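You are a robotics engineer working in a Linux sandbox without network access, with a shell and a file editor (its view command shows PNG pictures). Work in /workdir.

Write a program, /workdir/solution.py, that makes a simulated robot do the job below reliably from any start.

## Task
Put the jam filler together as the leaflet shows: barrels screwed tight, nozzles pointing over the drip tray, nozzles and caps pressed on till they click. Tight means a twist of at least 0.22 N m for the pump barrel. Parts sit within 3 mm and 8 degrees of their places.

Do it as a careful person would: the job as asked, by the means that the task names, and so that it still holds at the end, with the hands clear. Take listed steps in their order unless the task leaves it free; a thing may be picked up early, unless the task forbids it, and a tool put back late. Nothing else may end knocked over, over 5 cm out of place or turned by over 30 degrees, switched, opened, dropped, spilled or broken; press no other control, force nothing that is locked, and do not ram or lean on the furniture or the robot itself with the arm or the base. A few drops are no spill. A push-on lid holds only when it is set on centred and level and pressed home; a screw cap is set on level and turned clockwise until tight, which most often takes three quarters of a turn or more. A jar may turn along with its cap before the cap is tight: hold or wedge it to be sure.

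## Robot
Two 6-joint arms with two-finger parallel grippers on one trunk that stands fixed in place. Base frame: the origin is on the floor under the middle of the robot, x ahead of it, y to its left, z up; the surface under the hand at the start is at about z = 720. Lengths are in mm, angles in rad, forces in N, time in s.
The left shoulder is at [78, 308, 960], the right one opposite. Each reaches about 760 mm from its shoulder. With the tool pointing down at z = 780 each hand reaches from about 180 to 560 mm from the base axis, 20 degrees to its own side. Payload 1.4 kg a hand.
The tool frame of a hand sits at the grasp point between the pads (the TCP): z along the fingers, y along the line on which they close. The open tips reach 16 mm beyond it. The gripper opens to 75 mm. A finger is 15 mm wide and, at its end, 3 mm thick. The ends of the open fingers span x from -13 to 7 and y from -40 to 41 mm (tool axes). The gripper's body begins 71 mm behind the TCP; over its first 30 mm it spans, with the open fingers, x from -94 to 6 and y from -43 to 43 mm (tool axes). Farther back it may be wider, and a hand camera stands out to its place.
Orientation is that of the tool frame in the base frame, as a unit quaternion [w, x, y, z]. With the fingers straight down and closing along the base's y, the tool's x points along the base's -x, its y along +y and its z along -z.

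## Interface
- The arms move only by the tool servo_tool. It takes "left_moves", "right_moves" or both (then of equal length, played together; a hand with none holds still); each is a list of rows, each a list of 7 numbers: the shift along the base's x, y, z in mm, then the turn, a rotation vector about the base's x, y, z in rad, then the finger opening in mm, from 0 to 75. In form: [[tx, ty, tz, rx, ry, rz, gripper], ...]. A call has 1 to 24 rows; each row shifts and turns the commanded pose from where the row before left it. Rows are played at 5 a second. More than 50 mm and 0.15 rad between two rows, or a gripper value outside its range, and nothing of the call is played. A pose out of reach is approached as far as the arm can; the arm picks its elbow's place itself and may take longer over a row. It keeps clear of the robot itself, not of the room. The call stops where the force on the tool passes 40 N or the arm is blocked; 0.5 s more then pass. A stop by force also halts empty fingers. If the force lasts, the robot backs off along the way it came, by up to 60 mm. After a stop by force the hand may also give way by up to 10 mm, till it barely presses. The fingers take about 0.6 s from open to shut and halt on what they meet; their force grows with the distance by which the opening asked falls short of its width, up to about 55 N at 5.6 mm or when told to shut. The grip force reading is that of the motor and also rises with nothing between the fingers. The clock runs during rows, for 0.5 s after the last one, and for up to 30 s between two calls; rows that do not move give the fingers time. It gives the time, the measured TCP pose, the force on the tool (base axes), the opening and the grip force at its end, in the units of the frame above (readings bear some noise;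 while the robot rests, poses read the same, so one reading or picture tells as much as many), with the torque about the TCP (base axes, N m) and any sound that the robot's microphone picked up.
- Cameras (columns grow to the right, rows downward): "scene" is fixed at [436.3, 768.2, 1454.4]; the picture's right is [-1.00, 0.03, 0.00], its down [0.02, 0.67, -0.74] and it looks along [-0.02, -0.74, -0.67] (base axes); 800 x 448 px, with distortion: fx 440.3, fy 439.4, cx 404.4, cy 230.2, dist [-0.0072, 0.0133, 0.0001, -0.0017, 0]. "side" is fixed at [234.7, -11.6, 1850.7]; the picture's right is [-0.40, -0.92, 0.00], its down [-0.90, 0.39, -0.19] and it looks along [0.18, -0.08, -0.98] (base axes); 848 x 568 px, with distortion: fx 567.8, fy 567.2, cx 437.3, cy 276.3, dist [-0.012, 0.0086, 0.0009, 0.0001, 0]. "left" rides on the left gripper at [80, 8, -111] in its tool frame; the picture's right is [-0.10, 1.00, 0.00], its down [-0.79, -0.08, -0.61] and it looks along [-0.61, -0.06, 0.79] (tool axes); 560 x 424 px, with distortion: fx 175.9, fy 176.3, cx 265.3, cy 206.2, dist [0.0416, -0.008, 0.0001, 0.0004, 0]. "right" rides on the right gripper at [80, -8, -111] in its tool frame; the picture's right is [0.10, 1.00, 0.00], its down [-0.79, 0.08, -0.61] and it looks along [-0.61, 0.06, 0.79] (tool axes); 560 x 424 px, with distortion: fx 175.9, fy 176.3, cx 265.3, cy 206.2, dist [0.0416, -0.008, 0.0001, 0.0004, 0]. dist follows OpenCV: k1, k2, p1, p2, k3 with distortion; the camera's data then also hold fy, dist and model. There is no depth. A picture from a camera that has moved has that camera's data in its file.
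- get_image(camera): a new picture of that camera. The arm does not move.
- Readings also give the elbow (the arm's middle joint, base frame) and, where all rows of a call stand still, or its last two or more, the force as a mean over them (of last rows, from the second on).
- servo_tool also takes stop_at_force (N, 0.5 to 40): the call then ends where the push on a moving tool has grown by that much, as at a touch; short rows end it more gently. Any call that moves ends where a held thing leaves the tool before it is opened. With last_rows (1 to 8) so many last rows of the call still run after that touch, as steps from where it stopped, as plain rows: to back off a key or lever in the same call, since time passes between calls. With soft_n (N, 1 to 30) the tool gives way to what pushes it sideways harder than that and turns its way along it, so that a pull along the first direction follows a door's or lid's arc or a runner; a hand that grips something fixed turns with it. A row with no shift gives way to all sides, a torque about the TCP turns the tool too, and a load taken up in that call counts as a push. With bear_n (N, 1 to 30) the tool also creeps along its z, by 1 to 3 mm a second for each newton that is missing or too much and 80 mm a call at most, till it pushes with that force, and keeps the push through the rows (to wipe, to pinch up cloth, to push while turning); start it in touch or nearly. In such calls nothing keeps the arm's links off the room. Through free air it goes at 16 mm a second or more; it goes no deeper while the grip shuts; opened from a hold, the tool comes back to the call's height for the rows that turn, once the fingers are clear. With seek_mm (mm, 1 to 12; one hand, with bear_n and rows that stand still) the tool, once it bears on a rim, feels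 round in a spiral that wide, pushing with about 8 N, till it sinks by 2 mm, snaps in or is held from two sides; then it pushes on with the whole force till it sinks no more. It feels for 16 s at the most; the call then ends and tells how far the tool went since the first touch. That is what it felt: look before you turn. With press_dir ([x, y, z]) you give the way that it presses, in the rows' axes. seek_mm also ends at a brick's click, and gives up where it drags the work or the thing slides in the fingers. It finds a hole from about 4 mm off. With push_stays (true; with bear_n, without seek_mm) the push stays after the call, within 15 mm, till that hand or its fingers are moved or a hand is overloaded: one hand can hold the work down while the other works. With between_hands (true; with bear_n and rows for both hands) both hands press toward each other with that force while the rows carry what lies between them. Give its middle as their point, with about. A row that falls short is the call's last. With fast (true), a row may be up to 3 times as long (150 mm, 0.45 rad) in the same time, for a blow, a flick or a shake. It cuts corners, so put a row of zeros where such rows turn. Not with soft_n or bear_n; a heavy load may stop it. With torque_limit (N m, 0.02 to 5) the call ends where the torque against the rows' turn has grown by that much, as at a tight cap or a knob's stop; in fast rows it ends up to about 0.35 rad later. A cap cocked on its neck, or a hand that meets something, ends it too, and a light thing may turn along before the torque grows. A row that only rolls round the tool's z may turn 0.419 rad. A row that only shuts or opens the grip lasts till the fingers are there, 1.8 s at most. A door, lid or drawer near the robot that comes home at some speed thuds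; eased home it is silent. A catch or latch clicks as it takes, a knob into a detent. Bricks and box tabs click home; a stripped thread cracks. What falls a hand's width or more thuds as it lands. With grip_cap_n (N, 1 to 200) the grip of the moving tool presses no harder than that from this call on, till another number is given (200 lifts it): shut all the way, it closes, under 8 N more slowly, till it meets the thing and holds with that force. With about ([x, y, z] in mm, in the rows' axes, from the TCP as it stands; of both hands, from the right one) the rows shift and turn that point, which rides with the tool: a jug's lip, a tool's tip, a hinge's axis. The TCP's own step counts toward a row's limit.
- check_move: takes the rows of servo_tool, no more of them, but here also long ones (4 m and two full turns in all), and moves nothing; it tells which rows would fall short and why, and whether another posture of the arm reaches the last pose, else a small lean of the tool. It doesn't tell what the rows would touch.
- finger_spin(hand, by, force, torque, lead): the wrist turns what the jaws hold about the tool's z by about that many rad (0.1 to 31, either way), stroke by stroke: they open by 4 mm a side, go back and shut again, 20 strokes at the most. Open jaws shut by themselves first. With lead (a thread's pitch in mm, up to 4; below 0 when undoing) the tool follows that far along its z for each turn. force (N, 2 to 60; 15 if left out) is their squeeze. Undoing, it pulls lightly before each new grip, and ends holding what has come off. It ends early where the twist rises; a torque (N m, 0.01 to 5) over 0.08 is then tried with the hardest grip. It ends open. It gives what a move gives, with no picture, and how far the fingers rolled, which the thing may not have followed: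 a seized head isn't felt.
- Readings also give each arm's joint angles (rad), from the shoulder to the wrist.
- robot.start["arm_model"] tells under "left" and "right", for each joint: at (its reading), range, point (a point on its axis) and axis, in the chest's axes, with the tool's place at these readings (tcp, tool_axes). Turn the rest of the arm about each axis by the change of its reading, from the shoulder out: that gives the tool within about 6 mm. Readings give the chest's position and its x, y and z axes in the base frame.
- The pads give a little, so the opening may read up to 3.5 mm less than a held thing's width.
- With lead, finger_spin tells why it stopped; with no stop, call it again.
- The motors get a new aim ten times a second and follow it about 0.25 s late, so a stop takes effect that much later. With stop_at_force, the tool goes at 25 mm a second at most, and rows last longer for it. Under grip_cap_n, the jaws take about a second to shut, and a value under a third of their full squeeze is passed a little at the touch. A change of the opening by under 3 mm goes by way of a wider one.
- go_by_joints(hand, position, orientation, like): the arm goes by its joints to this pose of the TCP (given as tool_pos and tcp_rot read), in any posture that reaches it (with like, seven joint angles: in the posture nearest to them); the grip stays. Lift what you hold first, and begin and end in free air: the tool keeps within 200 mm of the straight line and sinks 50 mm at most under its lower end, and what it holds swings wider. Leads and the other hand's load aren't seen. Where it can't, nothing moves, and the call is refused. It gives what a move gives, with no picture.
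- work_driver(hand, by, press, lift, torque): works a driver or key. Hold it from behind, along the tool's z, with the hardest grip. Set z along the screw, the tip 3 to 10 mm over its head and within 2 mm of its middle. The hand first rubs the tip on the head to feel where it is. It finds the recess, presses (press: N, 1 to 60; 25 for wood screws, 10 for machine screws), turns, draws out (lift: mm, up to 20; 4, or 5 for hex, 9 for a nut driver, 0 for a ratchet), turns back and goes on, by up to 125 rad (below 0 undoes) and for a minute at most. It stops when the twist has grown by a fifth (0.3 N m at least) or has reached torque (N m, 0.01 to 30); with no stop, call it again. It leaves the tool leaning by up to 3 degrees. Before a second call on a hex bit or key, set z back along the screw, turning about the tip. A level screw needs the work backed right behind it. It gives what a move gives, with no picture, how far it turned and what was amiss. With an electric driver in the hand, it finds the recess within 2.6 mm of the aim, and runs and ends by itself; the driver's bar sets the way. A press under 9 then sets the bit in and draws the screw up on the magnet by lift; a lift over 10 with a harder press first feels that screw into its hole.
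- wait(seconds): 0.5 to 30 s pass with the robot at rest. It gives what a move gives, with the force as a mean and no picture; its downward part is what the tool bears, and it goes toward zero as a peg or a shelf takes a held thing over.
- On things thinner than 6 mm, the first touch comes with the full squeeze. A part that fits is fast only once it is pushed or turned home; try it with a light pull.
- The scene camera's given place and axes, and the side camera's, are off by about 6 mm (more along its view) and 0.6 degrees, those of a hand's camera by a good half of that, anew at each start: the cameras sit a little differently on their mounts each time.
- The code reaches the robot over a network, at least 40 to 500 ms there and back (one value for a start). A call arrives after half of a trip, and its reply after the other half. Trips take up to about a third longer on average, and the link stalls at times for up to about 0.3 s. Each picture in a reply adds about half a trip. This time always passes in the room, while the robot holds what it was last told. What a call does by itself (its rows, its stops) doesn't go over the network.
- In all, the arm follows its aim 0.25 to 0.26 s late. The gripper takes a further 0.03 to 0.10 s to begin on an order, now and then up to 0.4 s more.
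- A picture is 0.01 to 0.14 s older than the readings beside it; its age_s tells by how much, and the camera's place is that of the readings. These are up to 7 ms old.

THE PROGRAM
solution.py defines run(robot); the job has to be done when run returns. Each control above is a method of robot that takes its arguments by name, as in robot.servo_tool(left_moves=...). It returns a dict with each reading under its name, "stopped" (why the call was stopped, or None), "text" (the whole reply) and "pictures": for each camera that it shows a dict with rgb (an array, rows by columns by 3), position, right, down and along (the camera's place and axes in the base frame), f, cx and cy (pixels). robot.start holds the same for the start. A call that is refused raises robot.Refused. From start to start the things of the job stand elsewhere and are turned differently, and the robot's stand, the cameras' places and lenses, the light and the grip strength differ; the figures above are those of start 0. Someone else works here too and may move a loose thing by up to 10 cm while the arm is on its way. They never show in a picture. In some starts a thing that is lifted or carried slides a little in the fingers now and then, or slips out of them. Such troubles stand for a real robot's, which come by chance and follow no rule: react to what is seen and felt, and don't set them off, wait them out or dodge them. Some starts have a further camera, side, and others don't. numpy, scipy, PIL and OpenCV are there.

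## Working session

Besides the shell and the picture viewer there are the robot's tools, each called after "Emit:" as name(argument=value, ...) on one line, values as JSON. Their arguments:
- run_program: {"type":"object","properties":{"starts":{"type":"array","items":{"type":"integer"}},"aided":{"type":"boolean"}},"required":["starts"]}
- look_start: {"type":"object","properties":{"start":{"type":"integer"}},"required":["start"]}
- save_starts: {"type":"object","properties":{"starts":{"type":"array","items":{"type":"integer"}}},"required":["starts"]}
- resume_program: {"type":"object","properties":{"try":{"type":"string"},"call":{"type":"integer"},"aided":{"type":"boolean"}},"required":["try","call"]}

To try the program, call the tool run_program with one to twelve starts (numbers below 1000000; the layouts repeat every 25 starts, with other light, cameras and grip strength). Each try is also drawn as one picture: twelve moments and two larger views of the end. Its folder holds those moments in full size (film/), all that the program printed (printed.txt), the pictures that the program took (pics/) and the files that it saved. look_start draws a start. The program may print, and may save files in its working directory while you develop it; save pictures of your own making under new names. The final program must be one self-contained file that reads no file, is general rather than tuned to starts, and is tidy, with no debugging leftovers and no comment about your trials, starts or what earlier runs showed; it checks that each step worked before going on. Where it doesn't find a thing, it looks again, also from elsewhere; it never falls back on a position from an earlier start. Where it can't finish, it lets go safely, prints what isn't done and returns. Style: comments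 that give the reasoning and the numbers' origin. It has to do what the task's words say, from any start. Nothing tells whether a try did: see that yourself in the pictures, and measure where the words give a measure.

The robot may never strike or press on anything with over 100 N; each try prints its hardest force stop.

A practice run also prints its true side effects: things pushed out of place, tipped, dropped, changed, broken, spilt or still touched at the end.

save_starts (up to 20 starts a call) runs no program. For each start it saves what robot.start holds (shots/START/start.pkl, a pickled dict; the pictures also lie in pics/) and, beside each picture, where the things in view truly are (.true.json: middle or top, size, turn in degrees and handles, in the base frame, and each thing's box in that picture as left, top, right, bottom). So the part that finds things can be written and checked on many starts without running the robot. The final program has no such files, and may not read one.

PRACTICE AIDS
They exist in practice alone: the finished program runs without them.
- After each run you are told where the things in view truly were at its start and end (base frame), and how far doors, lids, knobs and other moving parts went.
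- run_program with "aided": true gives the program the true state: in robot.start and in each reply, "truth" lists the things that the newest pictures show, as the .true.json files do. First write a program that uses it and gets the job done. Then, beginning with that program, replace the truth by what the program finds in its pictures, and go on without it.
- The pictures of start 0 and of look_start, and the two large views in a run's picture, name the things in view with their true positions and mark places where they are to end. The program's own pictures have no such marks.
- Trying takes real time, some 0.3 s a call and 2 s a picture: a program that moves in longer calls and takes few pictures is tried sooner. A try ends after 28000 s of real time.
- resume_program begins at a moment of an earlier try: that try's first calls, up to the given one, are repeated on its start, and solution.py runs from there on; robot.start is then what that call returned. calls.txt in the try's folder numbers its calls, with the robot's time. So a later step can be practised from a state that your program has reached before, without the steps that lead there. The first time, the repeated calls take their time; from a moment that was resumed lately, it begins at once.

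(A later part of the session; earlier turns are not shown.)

```bash
cd /workdir; wc -l src/*.py; ls dev runs | head -150
```

```text
   145 src/m1_kin.py
   313 src/m2_shapes.py
   488 src/m3_world.py
   140 src/m4_find.py
   258 src/m5_plan.py
   195 src/m6_arms.py
   259 src/m7_sight.py
   415 src/m8_job.py
  2213 total
dev:
F2.json
G.json
__pycache__
ba0.py
ba1.py
bases.pkl
bases.py
build.py
calls.py
collect.py
e1.py
e2.py
e3.py
e4.py
e5.py
ed.py
err.py
err2.py
fing.py
geo.py
k0.py
kin.py
lint.py
mv.py
prof.py
replay.py
rig.py
show.py
sol_dev.py
st1.py
st2.py
st3.py
t1.py
t10.py
t11.py
t12.py
t13.py
t14.py
t15.py
t16.py
t17.py
t18.py
t19.py
t2.py
t20.py
t21.py
t22.py
t23.py
t24.py
t25.py
t26.py
t27.py
t28.py
t29.py
t3.py
t30.py
t31.py
t32.py
t33.py
t34.py
t35.py
t4.py
t5.py
t6.py
t7.py
t8.py
t9.py
tr.py
util.py
x1.py

runs:
003_start10
004_start0
005_start0
006_start10
006_start22
006_start4
007_start22
007_start4
008_start25
008_start26
008_start27
008_start28
008_start29
008_start30
008_start31
008_start32
009_start0
010_start0
011_start0
012_start0
013_start0
014_start1
014_start7
015_start0
016_start0
017_start0
018_start100
018_start101
018_start102
018_start103
018_start104
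018_start105
018_start106
018_start107
018_start108
018_start109
018_start110
018_start111
020_start112
020_start113
020_start114
020_start115
020_start116
020_start117
020_start118
020_start119
020_start121
020_start122
020_start123
020_start124
021_start122
022_start112
022_start114
022_start116
022_start122
023_start125
023_start126
023_start127
023_start128
023_start129
023_start130
023_start131
023_start133
023_start134
023_start135
023_start137
023_start147
024_start150
024_start151
024_start152
024_start154
024_start155
024_start159
024_start160
024_start163
024_start164
024_start165
```

```bash
cd /workdir; cat src/m1_kin.py src/m2_shapes.py
```

```text
import cv2
import numpy as np
from scipy.spatial.transform import Rotation

HANDS = ("left", "right")
UP = np.array([0.0, 0.0, 1.0])
TABLE = 720.0                       # height of the work surface, from the task


# --------------------------------------------------------------------------
# Rigid motions, as 4 x 4 matrices (stacks of them where that saves loops)
# --------------------------------------------------------------------------

def turn(axis, angle):
    """Rotation about the x (0), y (1) or z (2) axis."""
    angle = np.asarray(angle, float)
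    i, j = (axis + 1) % 3, (axis + 2) % 3
    out = np.zeros(angle.shape + (4, 4))
    out[..., axis, axis] = out[..., 3, 3] = 1
    out[..., i, i] = out[..., j, j] = np.cos(angle)
    out[..., j, i] = np.sin(angle)
    out[..., i, j] = -np.sin(angle)
    return out


def shift(x, y=None, z=None):
    v = np.asarray(x, float) if y is None else np.stack(np.broadcast_arrays(x, y, z), -1)
    out = np.zeros(v.shape[:-1] + (4, 4)) + np.eye(4)
    out[..., :3, 3] = v
    return out


def motion(step):
    """The motion of a shift (3 numbers) and a rotation vector (3 more)."""
    out = shift(step[:3])
    out[:3, :3] = cv2.Rodrigues(np.array(step[3:6], float))[0]
    return out


def between(a, b):
    """Shift and rotation vector, in the outer frame's axes, that take pose a to pose b."""
    spin = Rotation.from_matrix(b[..., :3, :3] @ np.swapaxes(a[..., :3, :3], -1, -2))
    return np.concatenate([b[..., :3, 3] - a[..., :3, 3], spin.as_rotvec()], -1)


def stepped(pose, step):
    """The pose shifted, and turned about its own origin, in the outer frame's axes."""
    out = pose.copy()
    out[:3, :3] = motion(step)[:3, :3] @ pose[:3, :3]
    out[:3, 3] += step[:3]
    return out


def inv(pose):
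    return np.linalg.inv(pose)


def apply(pose, points):
    return np.asarray(points, float) @ np.swapaxes(pose[..., :3, :3], -1, -2) + (
        pose[:3, 3] if pose.ndim == 2 else pose[..., None, :3, 3])


def yaw_of(pose):
    return np.arctan2(pose[..., 1, 0], pose[..., 0, 0])


def lean_of(pose):
    return float(np.arccos(np.clip(pose[2, 2], -1, 1)))


def wrap(angle):
    return (angle + np.pi) % (2 * np.pi) - np.pi


def norm(v):
    return np.linalg.norm(v, axis=-1)


DOWN = np.diag([-1.0, 1.0, -1.0, 1.0])


def tool(heading, tilt):
    """Fingers leaning by tilt from straight down toward heading; they close on a level line."""
    return turn(2, heading) @ turn(1, -np.asarray(tilt)) @ DOWN


# --------------------------------------------------------------------------
# Arm kinematics. The lengths and joint ranges are those of robot.start["arm_model"].
# --------------------------------------------------------------------------

SIDE = {"left": 1.0, "right": -1.0}
UPPER, FORE, WRIST = 264.0, (245.0, 60.0), 74.0
WRIST_TO_TCP = np.array([44.0, 0.0, 166.3])
JOINT_LOW = np.array([-2.583, -1.536, 0.035, -1.536, 0.035, -2.059])
JOINT_HIGH = np.array([3.019, 2.059, 3.054, 1.536, 3.107, 2.059])
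JOINT_AXES = (2, 1, 1, 1, 0, 2)


def shoulder(hand):
    return np.array([60.0, 300.0 * SIDE[hand], 960.0])


def chain(hand, q):
    """The frames of the six joints, and last that of the tool."""
    s, q = SIDE[hand], np.asarray(q, float)
    steps = ((shoulder(hand), -s * q[..., 0]), ((20, 0, 0), q[..., 1]),
             ((0, 0, UPPER), q[..., 2] - np.pi / 2), ((FORE[0], 0, FORE[1]), q[..., 3] - np.pi / 2),
             ((0, 0, -WRIST), s * (q[..., 4] - np.pi / 2)), ((0, 0, 0), s * q[..., 5]))
    frames = [np.eye(4)]
    for axis, (offset, angle) in zip(JOINT_AXES, steps):
        frames.append(frames[-1] @ shift(offset) @ turn(axis, angle))
    return frames[1:] + [frames[-1] @ DOWN @ shift(WRIST_TO_TCP)]


def forward(hand, q):
    return chain(hand, q)[-1]


def joint_lines(hand, frames):
    """A point on each joint's axis, and the axis."""
    s = SIDE[hand]
    axes = [f[..., :3, a] * k for f, a, k in zip(frames, JOINT_AXES, (-s, 1, 1, 1, s, s))]
    return np.stack([f[..., :3, 3] for f in frames[:6]], -2), np.stack(axes, -2)


def inverse(hand, pose):
    """Joint angles with the elbow up, and how far (rad) they keep from every limit."""
    s = SIDE[hand]
    wrist = pose[..., :3, 3] - pose[..., :3, :3] @ WRIST_TO_TCP - shoulder(hand)
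    swing = np.arctan2(wrist[..., 1], wrist[..., 0])
    m = turn(2, -swing) @ pose @ DOWN
    pitch = np.arctan2(m[..., 0, 2], m[..., 2, 2])
    u = np.hypot(wrist[..., 0], wrist[..., 1]) - 20 + WRIST * np.sin(pitch)
    z = wrist[..., 2] + WRIST * np.cos(pitch)
    fore = np.hypot(*FORE)
    cos = (u * u + z * z - UPPER ** 2 - fore ** 2) / (2 * UPPER * fore)
    bend = np.arccos(np.clip(cos, -1, 1))
    q2 = np.arctan2(u, z) - np.arctan2(fore * np.sin(bend), UPPER + fore * np.cos(bend))
    q3 = bend + np.arctan2(FORE[1], FORE[0])
    q = np.stack([-s * swing, q2, q3, pitch - q2 - q3 + np.pi,
                  np.pi / 2 - s * np.arcsin(np.clip(m[..., 1, 2], -1, 1)),
                  s * np.arctan2(m[..., 1, 0], m[..., 1, 1])], -1)
    # A nearly straight elbow is a limit too: there small steps of the tool need large ones of the joints.
    room = np.minimum(np.minimum(q - JOINT_LOW, JOINT_HIGH - q).min(-1), bend - 0.2)
    return q, np.where(cos > 1, 0.8 - cos, room)
from m1_kin import *  #DEV
import sys  #DEV
from functools import cached_property
from scipy.spatial import ConvexHull


# --------------------------------------------------------------------------
# What the things look like. All sizes are measured from pictures of them.
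# --------------------------------------------------------------------------

# For each paint, the change of colour on entering it from something grey. The three colours' rows are nearly
# at right angles to the colour itself, so shading on the part hardly shifts its edge. Steel mirrors the room,
# so any change counts there.
RED, GREEN, BLUE, DARK, LIGHT, STEEL = range(6)
PAINTS = np.array([[0.33, -0.45, -0.47], [-0.53, 0.46, -0.50], [-0.66, -0.30, 0.42],
                   [-1 / 3] * 3, [1 / 3] * 3, [0, 0, 0]], np.float32)


def circle(r, z, n=8):
    a = np.arange(n) * 2 * np.pi / n
    return np.column_stack([r * np.cos(a), r * np.sin(a), np.full(n, z)])


class Shape:
    """Edges to look for, spots of known colour, and solids that hide things and are in the way."""

    def __init__(self, paint=STEEL):
        self.paint = paint
        self.edges = np.zeros((0, 20))
        self.tubes, self.hulls = [], []
        self.spots = np.zeros((0, 3))
        self.corners = np.zeros((0, 3))
        self.labels = []  #DEV

    def edge(self, paint, points, along, step, faces=(0, 0), radius=0.0, slope=0.0, side=0,
             trust=1.0, crease=0.0, sink=0.0):
        """Points of an edge between two faces or, with side, of the outline of a rod of that radius.

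        An edge counts by trust where it is an outline. Where both its faces show it counts by crease,
        and seems sunk into the material by its rounding.
        """
        n = len(points)
        vectors = [np.broadcast_to(v, (n, 3)) for v in (points, along, *faces)]
        numbers = [np.broadcast_to(v, n) for v in (radius, slope, side, step, paint, trust, crease, sink)]
        f = sys._getframe(1); names = []  #DEV
        while f.f_code.co_name in ("line", "rim", "flanks", "tube", "box"): names.append(f.f_code.co_name); f = f.f_back  #DEV
        self.labels += [f"{f.f_lineno}:{names[0] if names else ''} z{np.mean(np.asarray(points)[:, 2]):.0f} " + (f"r{np.ptp(np.asarray(points)[:, 0]) / 2:.0f}" if names[:1] == ["rim"] else f"r{np.mean(radius):.0f}" if side else str(np.round(faces[1])))] * n  #DEV
        self.edges = np.vstack([self.edges, np.column_stack(vectors + numbers)])

    def line(self, paint, a, b, faces, **more):
        a, b = np.array(a, float), np.array(b, float)
        n = max(2, int(norm(b - a) / 5))
        t = np.arange(1, n + 1)[:, None] / (n + 1)
        self.edge(paint, a + t * (b - a), (b - a) / norm(b - a), norm(b - a) / n, faces, **more)

    def rim(self, paint, r, z, up=1, out=1, at=(0, 0), radius=0.0, **more):
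        """A level circle between a face that looks up (or down) and a wall that looks out (or in)."""
        n = int(12 + r)
        a = (np.arange(n) + 0.5) * 2 * np.pi / n
        radial = np.column_stack([np.cos(a), np.sin(a), 0 * a])
        self.edge(paint, (r - out * radius) * radial + (*at, z - up * radius), np.cross(UP, radial),
                  2 * np.pi * r / n, (up * UP, out * radial), radius, **more)

    def flanks(self, paint, a, b, r0, r1=None, **more):
        a, b, r1 = np.array(a, float), np.array(b, float), r0 if r1 is None else r1
        length = norm(b - a)
        n = max(1, int(length / 4))
        t = np.arange(1, n + 1) / (n + 1)
        for side in (-1, 1):
            self.edge(paint, a + t[:, None] * (b - a), (b - a) / length, length / n,
                      radius=r0 + t * (r1 - r0), slope=(r1 - r0) / length, side=side, **more)

    def tube(self, paint, r, z0, z1, bore=0.0, at=(0, 0), show="top side foot", radius=0.0, **more):
        self.tubes.append((*at, bore, r, z0, z1))
        self.corners = np.vstack([self.corners] + [
            (at[0] + r * np.cos(a), at[1] + r * np.sin(a), z)
            for a in np.arange(12) * np.pi / 6 for z in (z0, z1)])
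        if "top" in show:
            self.rim(paint, r, z1, at=at, radius=radius, **more)
        if "foot" in show:
            self.rim(paint, r, z0, up=-1, at=at, radius=min(radius, 1.0), **more)
        if "side" in show:
            self.flanks(paint, (*at, z0), (*at, z1), r, **more)

    def hull(self, points):
        self.hulls.append(np.unique(ConvexHull(points).equations.round(6), axis=0))
        self.corners = np.vstack([self.corners, points])

    def box(self, paint, xs, ys, zs, show="", radius=0.0, **more):
        self.hull([(x, y, z) for x in xs for y in ys for z in zs])
        x0, x1, y0, y1 = xs[0] + radius, xs[1] - radius, ys[0] + radius, ys[1] - radius
        sides = (((x0, y0), (x1, y0), (0, -1, 0)), ((x0, y1), (x1, y1), (0, 1, 0)),
                 ((x0, y0), (x0, y1), (-1, 0, 0)), ((x1, y0), (x1, y1), (1, 0, 0)))
        for name, z, face in (("top", zs[1] - radius, UP), ("foot", zs[0] + radius, -UP)):
            for a, b, normal in sides if name in show else ():
                self.line(paint, (*a, z), (*b, z), (face, np.array(normal)), radius=radius, **more)

    @cached_property
    def ball(self):
        """The middle and radius of a ball round the solids."""
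        middle = (self.corners.min(0) + self.corners.max(0)) / 2
        return middle, norm(self.corners - middle).max() + 2

    def outline(self, eye):
        """For an eye in the shape's frame: the edge points, their tangents and outward normals,
        paints and weights, and which of them are outline rather than crease."""
        e = self.edges
        centre, along, face1, face2 = e[:, 0:3], e[:, 3:6], e[:, 6:9], e[:, 9:12]
        radius, slope, side, _, paint, trust, crease, sink = e[:, 12:].T
        sight = eye - centre
        height = (sight * along).sum(1)
        toward = sight - height[:, None] * along
        distance = norm(toward) + 1e-9
        toward /= distance[:, None]
        across = np.cross(along, toward)
        shown = np.where(side != 0, 1, ((sight * face1).sum(1) > 0) * 1 + ((sight * face2).sum(1) > 0))
        side = np.where(side != 0, side, np.sign((across * (face1 + face2)).sum(1)))
        cos = np.clip((radius + slope * height) / distance, -1, 1)
        out = cos[:, None] * toward + (side * np.sqrt(1 - cos * cos))[:, None] * across
        both = (shown == 2)[:, None]
        points = centre + np.where(both, (radius - sink)[:, None] * (face1 + face2), radius[:, None] * out)
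        return (points, along + slope[:, None] * out, np.where(both, face2 - face1, out),
                paint.astype(int), np.choose(shown, (0, trust, crease)), shown == 1)

    def hides(self, eye, points, skin=1.0):
        """Which points lie behind or inside the solids, these being thinner by skin."""
        ray = points - eye
        ray[np.abs(ray) < 1e-9] = 1e-9
        hit = np.zeros(len(points), bool)
        flat = (ray[:, :2] ** 2).sum(1)
        for x, y, bore, r, z0, z1 in self.tubes:
            a, b = (z0 + skin - eye[2]) / ray[:, 2], (z1 - skin - eye[2]) / ray[:, 2]
            enter, leave = np.maximum(np.minimum(a, b), 0), np.minimum(np.maximum(a, b), 1)
            off = eye[:2] - (x, y)
            half = ray[:, :2] @ off
            near, first, last = (flat * t * t + 2 * half * t + off @ off
                                 for t in (np.clip(-half / flat, enter, leave), enter, leave))
            in_wall = (bore == 0) | (np.maximum(first, last) > (bore + skin) ** 2)
            hit |= (enter < leave) & (near < (r - skin) ** 2) & in_wall
        for planes in self.hulls:
            rate = ray @ planes[:, :3].T
            t = -(planes[:, :3] @ eye + planes[:, 3] + skin) / np.where(rate == 0, 1e-9, rate)
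            hit |= np.where(rate < 0, t, 0).max(1).clip(0) < np.where(rate >= 0, t, 1).min(1).clip(None, 1)
        return hit

    def distance(self, points):
        """How far the points lie outside the solids (below zero: inside)."""
        gap = np.full(len(points), np.inf)
        for x, y, bore, r, z0, z1 in self.tubes:
            rho = np.hypot(points[:, 0] - x, points[:, 1] - y)
            a = np.maximum(rho - r, bore - rho) if bore else rho - r
            b = np.maximum(points[:, 2] - z1, z0 - points[:, 2])
            gap = np.minimum(gap, np.where((a > 0) & (b > 0), np.hypot(a, b), np.maximum(a, b)))
        for planes in self.hulls:
            gap = np.minimum(gap, (points @ planes[:, :3].T + planes[:, 3]).max(1))
        return gap


# The filler's base has its origin on the table midway between the two necks, x away from the robot.
NECKS = ((0.0, 60.0), (0.0, -60.0))
NOZZLE_SOCKETS = ((-40.0, 22.0), (-40.0, -22.0))
HOPPER_SOCKET = (72.0, 0.0)
# The rack has its origin under the hopper.
NOZZLE_HOLDERS = ((-75.0, 55.0), (-75.0, -55.0))


def part_shapes():
    shapes = {}

    s = shapes["base"] = Shape(LIGHT)
    s.box(LIGHT, (-123.3, 108.5), (-99.5, 99.5), (0, 11.5), "top", radius=1, trust=0.3)
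    s.box(LIGHT, (-57, 100), (-87.7, 87.7), (14, 44), "top", radius=2, crease=0.3, sink=1.2)
    for places, r, bore, top in ((NECKS, 16.5, 12.3, 66), (NOZZLE_SOCKETS, 10.6, 6.1, 58.3),
                                 ((HOPPER_SOCKET,), 22.3, 17, 64)):
        for at in places:
            s.tube(STEEL, r, 44, top, bore, at, "top side", trust=0.25)
            s.rim(LIGHT, bore, top, out=-1, at=at, crease=0.7, sink=0.65)
    for y in (-60, 60):
        s.box(LIGHT, (-106, -71), (y - 3, y + 3), (14, 16.8), "top", trust=0.6)
    for x in (-118.5, -59):
        s.box(LIGHT, (x - 2.8, x + 2.8), (-29.5, 29.5), (14, 17), "top", trust=0.6)

    # What stands round the base and is only to be kept clear of: the walls, the leaflet, a tray of tarts.
    s = shapes["room"] = Shape()
    s.box(STEEL, (-600, 600), (-700, -620), (0, 900))
    s.box(STEEL, (470, 600), (-700, 900), (0, 900))
    s.hull([(x, y, z) for y in (-225, 250) for x, z in ((205, 0), (340, 265), (400, 265), (400, 0))])
    s.box(STEEL, (-250, 200), (590, 800), (0, 35))

    s = shapes["rack"] = Shape(RED)         # it is told by the nozzles that stand in it
    s.spots = np.array([(x + a, y + b, 34.0) for x, y in NOZZLE_HOLDERS for a in (-4, 4) for b in (-4, 4)])
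    s.box(DARK, (-99.3, 40.3), (-85.8, 85.8), (-0.8, 6), "top foot", trust=0.4)
    s.tube(DARK, 21.6, 6, 30, show="")
    for at in NOZZLE_HOLDERS:
        s.tube(DARK, 10, 6, 22, at=at, show="")

    s = shapes["tray"] = Shape(DARK)
    s.box(DARK, (-52, 52), (-22.8, 22.8), (0, 3), "foot")
    for sign in (-1, 1):
        s.box(DARK, sorted((52.5 * sign, 55 * sign)), (-25, 25), (2, 18))
        s.box(DARK, (-55, 55), sorted((22.5 * sign, 25 * sign)), (2, 18))
        s.line(DARK, (55 * sign, -22, 18), (55 * sign, 22, 18), (UP, (sign, 0, 0)))
        s.line(DARK, (-52, 25 * sign, 18), (52, 25 * sign, 18), (UP, (0, sign, 0)))
    s.spots = np.array([(x, y, 10.0) for x in (-45, -15, 15, 45) for y in (-16, 16)])

    s = shapes["nozzle"] = Shape(RED)
    s.tube(STEEL, 5, 0, 13, show="")
    s.tube(RED, 10.2, 13, 34)
    s.box(STEEL, (-63.5, -10), (-3.5, 3.5), (20.5, 27.5))
    s.flanks(STEEL, (-12, 0, 24), (-57, 0, 24), 3.7)
    s.spots = circle(5, 24, 5)

    s = shapes["valve"] = Shape(GREEN)
    s.tube(GREEN, 11.3, 0.3, 10, radius=0.7)
    s.tube(GREEN, 6.6, 10, 20, show="top side", radius=0.7)
    s.spots = circle(6, 7, 5)

    s = shapes["ring"] = Shape(RED)
    s.tube(RED, 22.8, 0, 8, 17.3, radius=1)
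    s.rim(RED, 17.2, 8, out=-1, radius=1)
    s.rim(RED, 17.2, 0, up=-1, out=-1, radius=1)
    s.spots = circle(20, 4, 10)

    s = shapes["barrel"] = Shape()
    s.tube(STEEL, 23.2, 0, 17, 17, show="side foot", trust=0.4)
    s.rim(DARK, 22.6, 17.9, trust=0, crease=0.6)
    s.tube(STEEL, 20.8, 17, 70, 17, show="side")
    s.rim(STEEL, 20.8, 70, trust=0.4)
    s.rim(LIGHT, 17.4, 70, out=-1, crease=1, sink=0.65)

    s = shapes["piston"] = Shape(BLUE)
    s.tube(BLUE, 16.2, 0, 15.7, radius=0.7)
    s.tube(STEEL, 7, 15.5, 74.6, show="top side")
    s.tube(STEEL, 4, 74.6, 98, show="side")
    s.spots = circle(12, 7)

    s = shapes["bar"] = Shape(RED)
    s.box(STEEL, (-75, 75), (-11, 11), (0, 8), "top", crease=0.5)
    s.box(STEEL, (-75, 75), (-10.8, 10.8), (0, 8), "foot", trust=0.4)
    s.box(RED, (-29.6, 29.6), (-10.2, 10.2), (8, 24), "top foot", radius=1)
    for x in (-60, 60):
        s.rim(LIGHT, 4.8, 8.2, out=-1, at=(x, 0), crease=1)
    s.spots = np.array([(x, y, 16.0) for x in (-24, -8, 8, 24) for y in (-5, 5)])

    s = shapes["cap"] = Shape(DARK)
    s.tube(DARK, 11.3, 0, 21.5, radius=3)
    s.spots = circle(5, 11, 5)

    s = shapes["hopper"] = Shape()
    s.tube(STEEL, 16.2, 0, 18.5, show="side foot")
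    s.tube(STEEL, 24, 23, 33, show="")
    s.tube(STEEL, 35, 31, 42, show="")
    s.flanks(STEEL, (0, 0, 18.5), (0, 0, 41.5), 16.2, 45)
    s.tube(STEEL, 45, 41.5, 118, 42.5, crease=0.3)

    s = shapes["follower"] = Shape(GREEN)
    s.tube(GREEN, 40.3, 0, 4.3, show="top foot")
    s.tube(GREEN, 4.9, 4, 43, show="side", trust=0.3)
    s.tube(GREEN, 8.4, 43, 59.6, radius=1.5)
    s.spots = circle(33, 2, 12)

    s = shapes["lid"] = Shape(BLUE)
    s.tube(BLUE, 38.2, 0, 7, show="foot")
    s.tube(BLUE, 47.7, 7, 11.5, show="top foot")
    s.tube(BLUE, 9.3, 11.5, 32, show="top side", trust=0.3)
    s.spots = circle(40, 9, 12)
    return shapes


# A finger, by levels along the tool's z: (z, how far it reaches back in x, its thickness).
# Its front is flat at x = 7 and its pad lies at half the opening.
FINGER = ((16, -6, 2.5), (14, -6.7, 2.5), (-2, -20.1, 4.3), (-20, -33.5, 9), (-34, -55, 15.3), (-58, -90, 25))


def gripper_shapes():
    shapes = {}
    for sign in (-1, 1):
        s = shapes["finger", sign] = Shape(DARK)
        for levels in (FINGER[:4], FINGER[3:]):
            s.hull([(x, sign * y, z) for z, back, thick in levels
                    for x in (8.5, back - 2) for y in (-1.3, thick + 2)])
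        outer = [(7, sign * y, z) for y, z in ((2.0, 14), (4.8, -4), (8.3, -18), (15.3, -34), (21.8, -50))]
        inner = [(back, 0, z) for z, back, _ in FINGER[1:4]]
        for a, b in zip(outer, outer[1:]):
            s.line(DARK, a, b, ((1, 0, 0), (0, sign, 0.3)))
        for a, b in zip(inner, inner[1:]):
            s.line(DARK, a, b, ((0, -sign, 0), (-0.7, 0, 0.7)))
    s = shapes["palm"] = Shape(DARK)
    s.box(DARK, (-94, 9), (-48, 48), (-90, -58))
    s.tube(DARK, 32, -190, -85, at=(-44, 0), show="")
    s.flanks(DARK, (-44, 0, -88), (-44, 0, -108), 28.17)
    for sign in (-1, 1):
        s.line(DARK, (-20, sign * 36.8, -85), (-55, sign * 36.8, -85), (-UP, (0, sign, 0)))

    # The links, in the frames of their joints, only as things in the way.
    s = shapes["upper arm"] = Shape()
    s.box(STEEL, (-45, 45), (-55, 55), (-45, UPPER + 45))
    s = shapes["forearm"] = Shape()
    s.box(STEEL, (-40, FORE[0] + 35), (-45, 45), (10, 100))
    s = shapes["wrist"] = Shape()
    s.box(STEEL, (-40, 100), (-40, 40), (-WRIST - 35, 35))
    s = shapes["trunk"] = Shape()           # the slab, its post and the arms' feet, with 10 mm to spare
    s.box(STEEL, (-88, 173), (-445, 445), (785, 866))
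    s.tube(STEEL, 70, 0, 1300, show="")
    for hand in HANDS:
        s.tube(STEEL, 60, 860, 1000, at=shoulder(hand)[:2], show="")
    return shapes


SHAPES = {**part_shapes(), **gripper_shapes()}
KINDS = list(SHAPES)
FIXTURES = ("base", "rack")
ROUND = ("valve", "ring", "barrel", "piston", "cap", "hopper", "follower", "lid")
```

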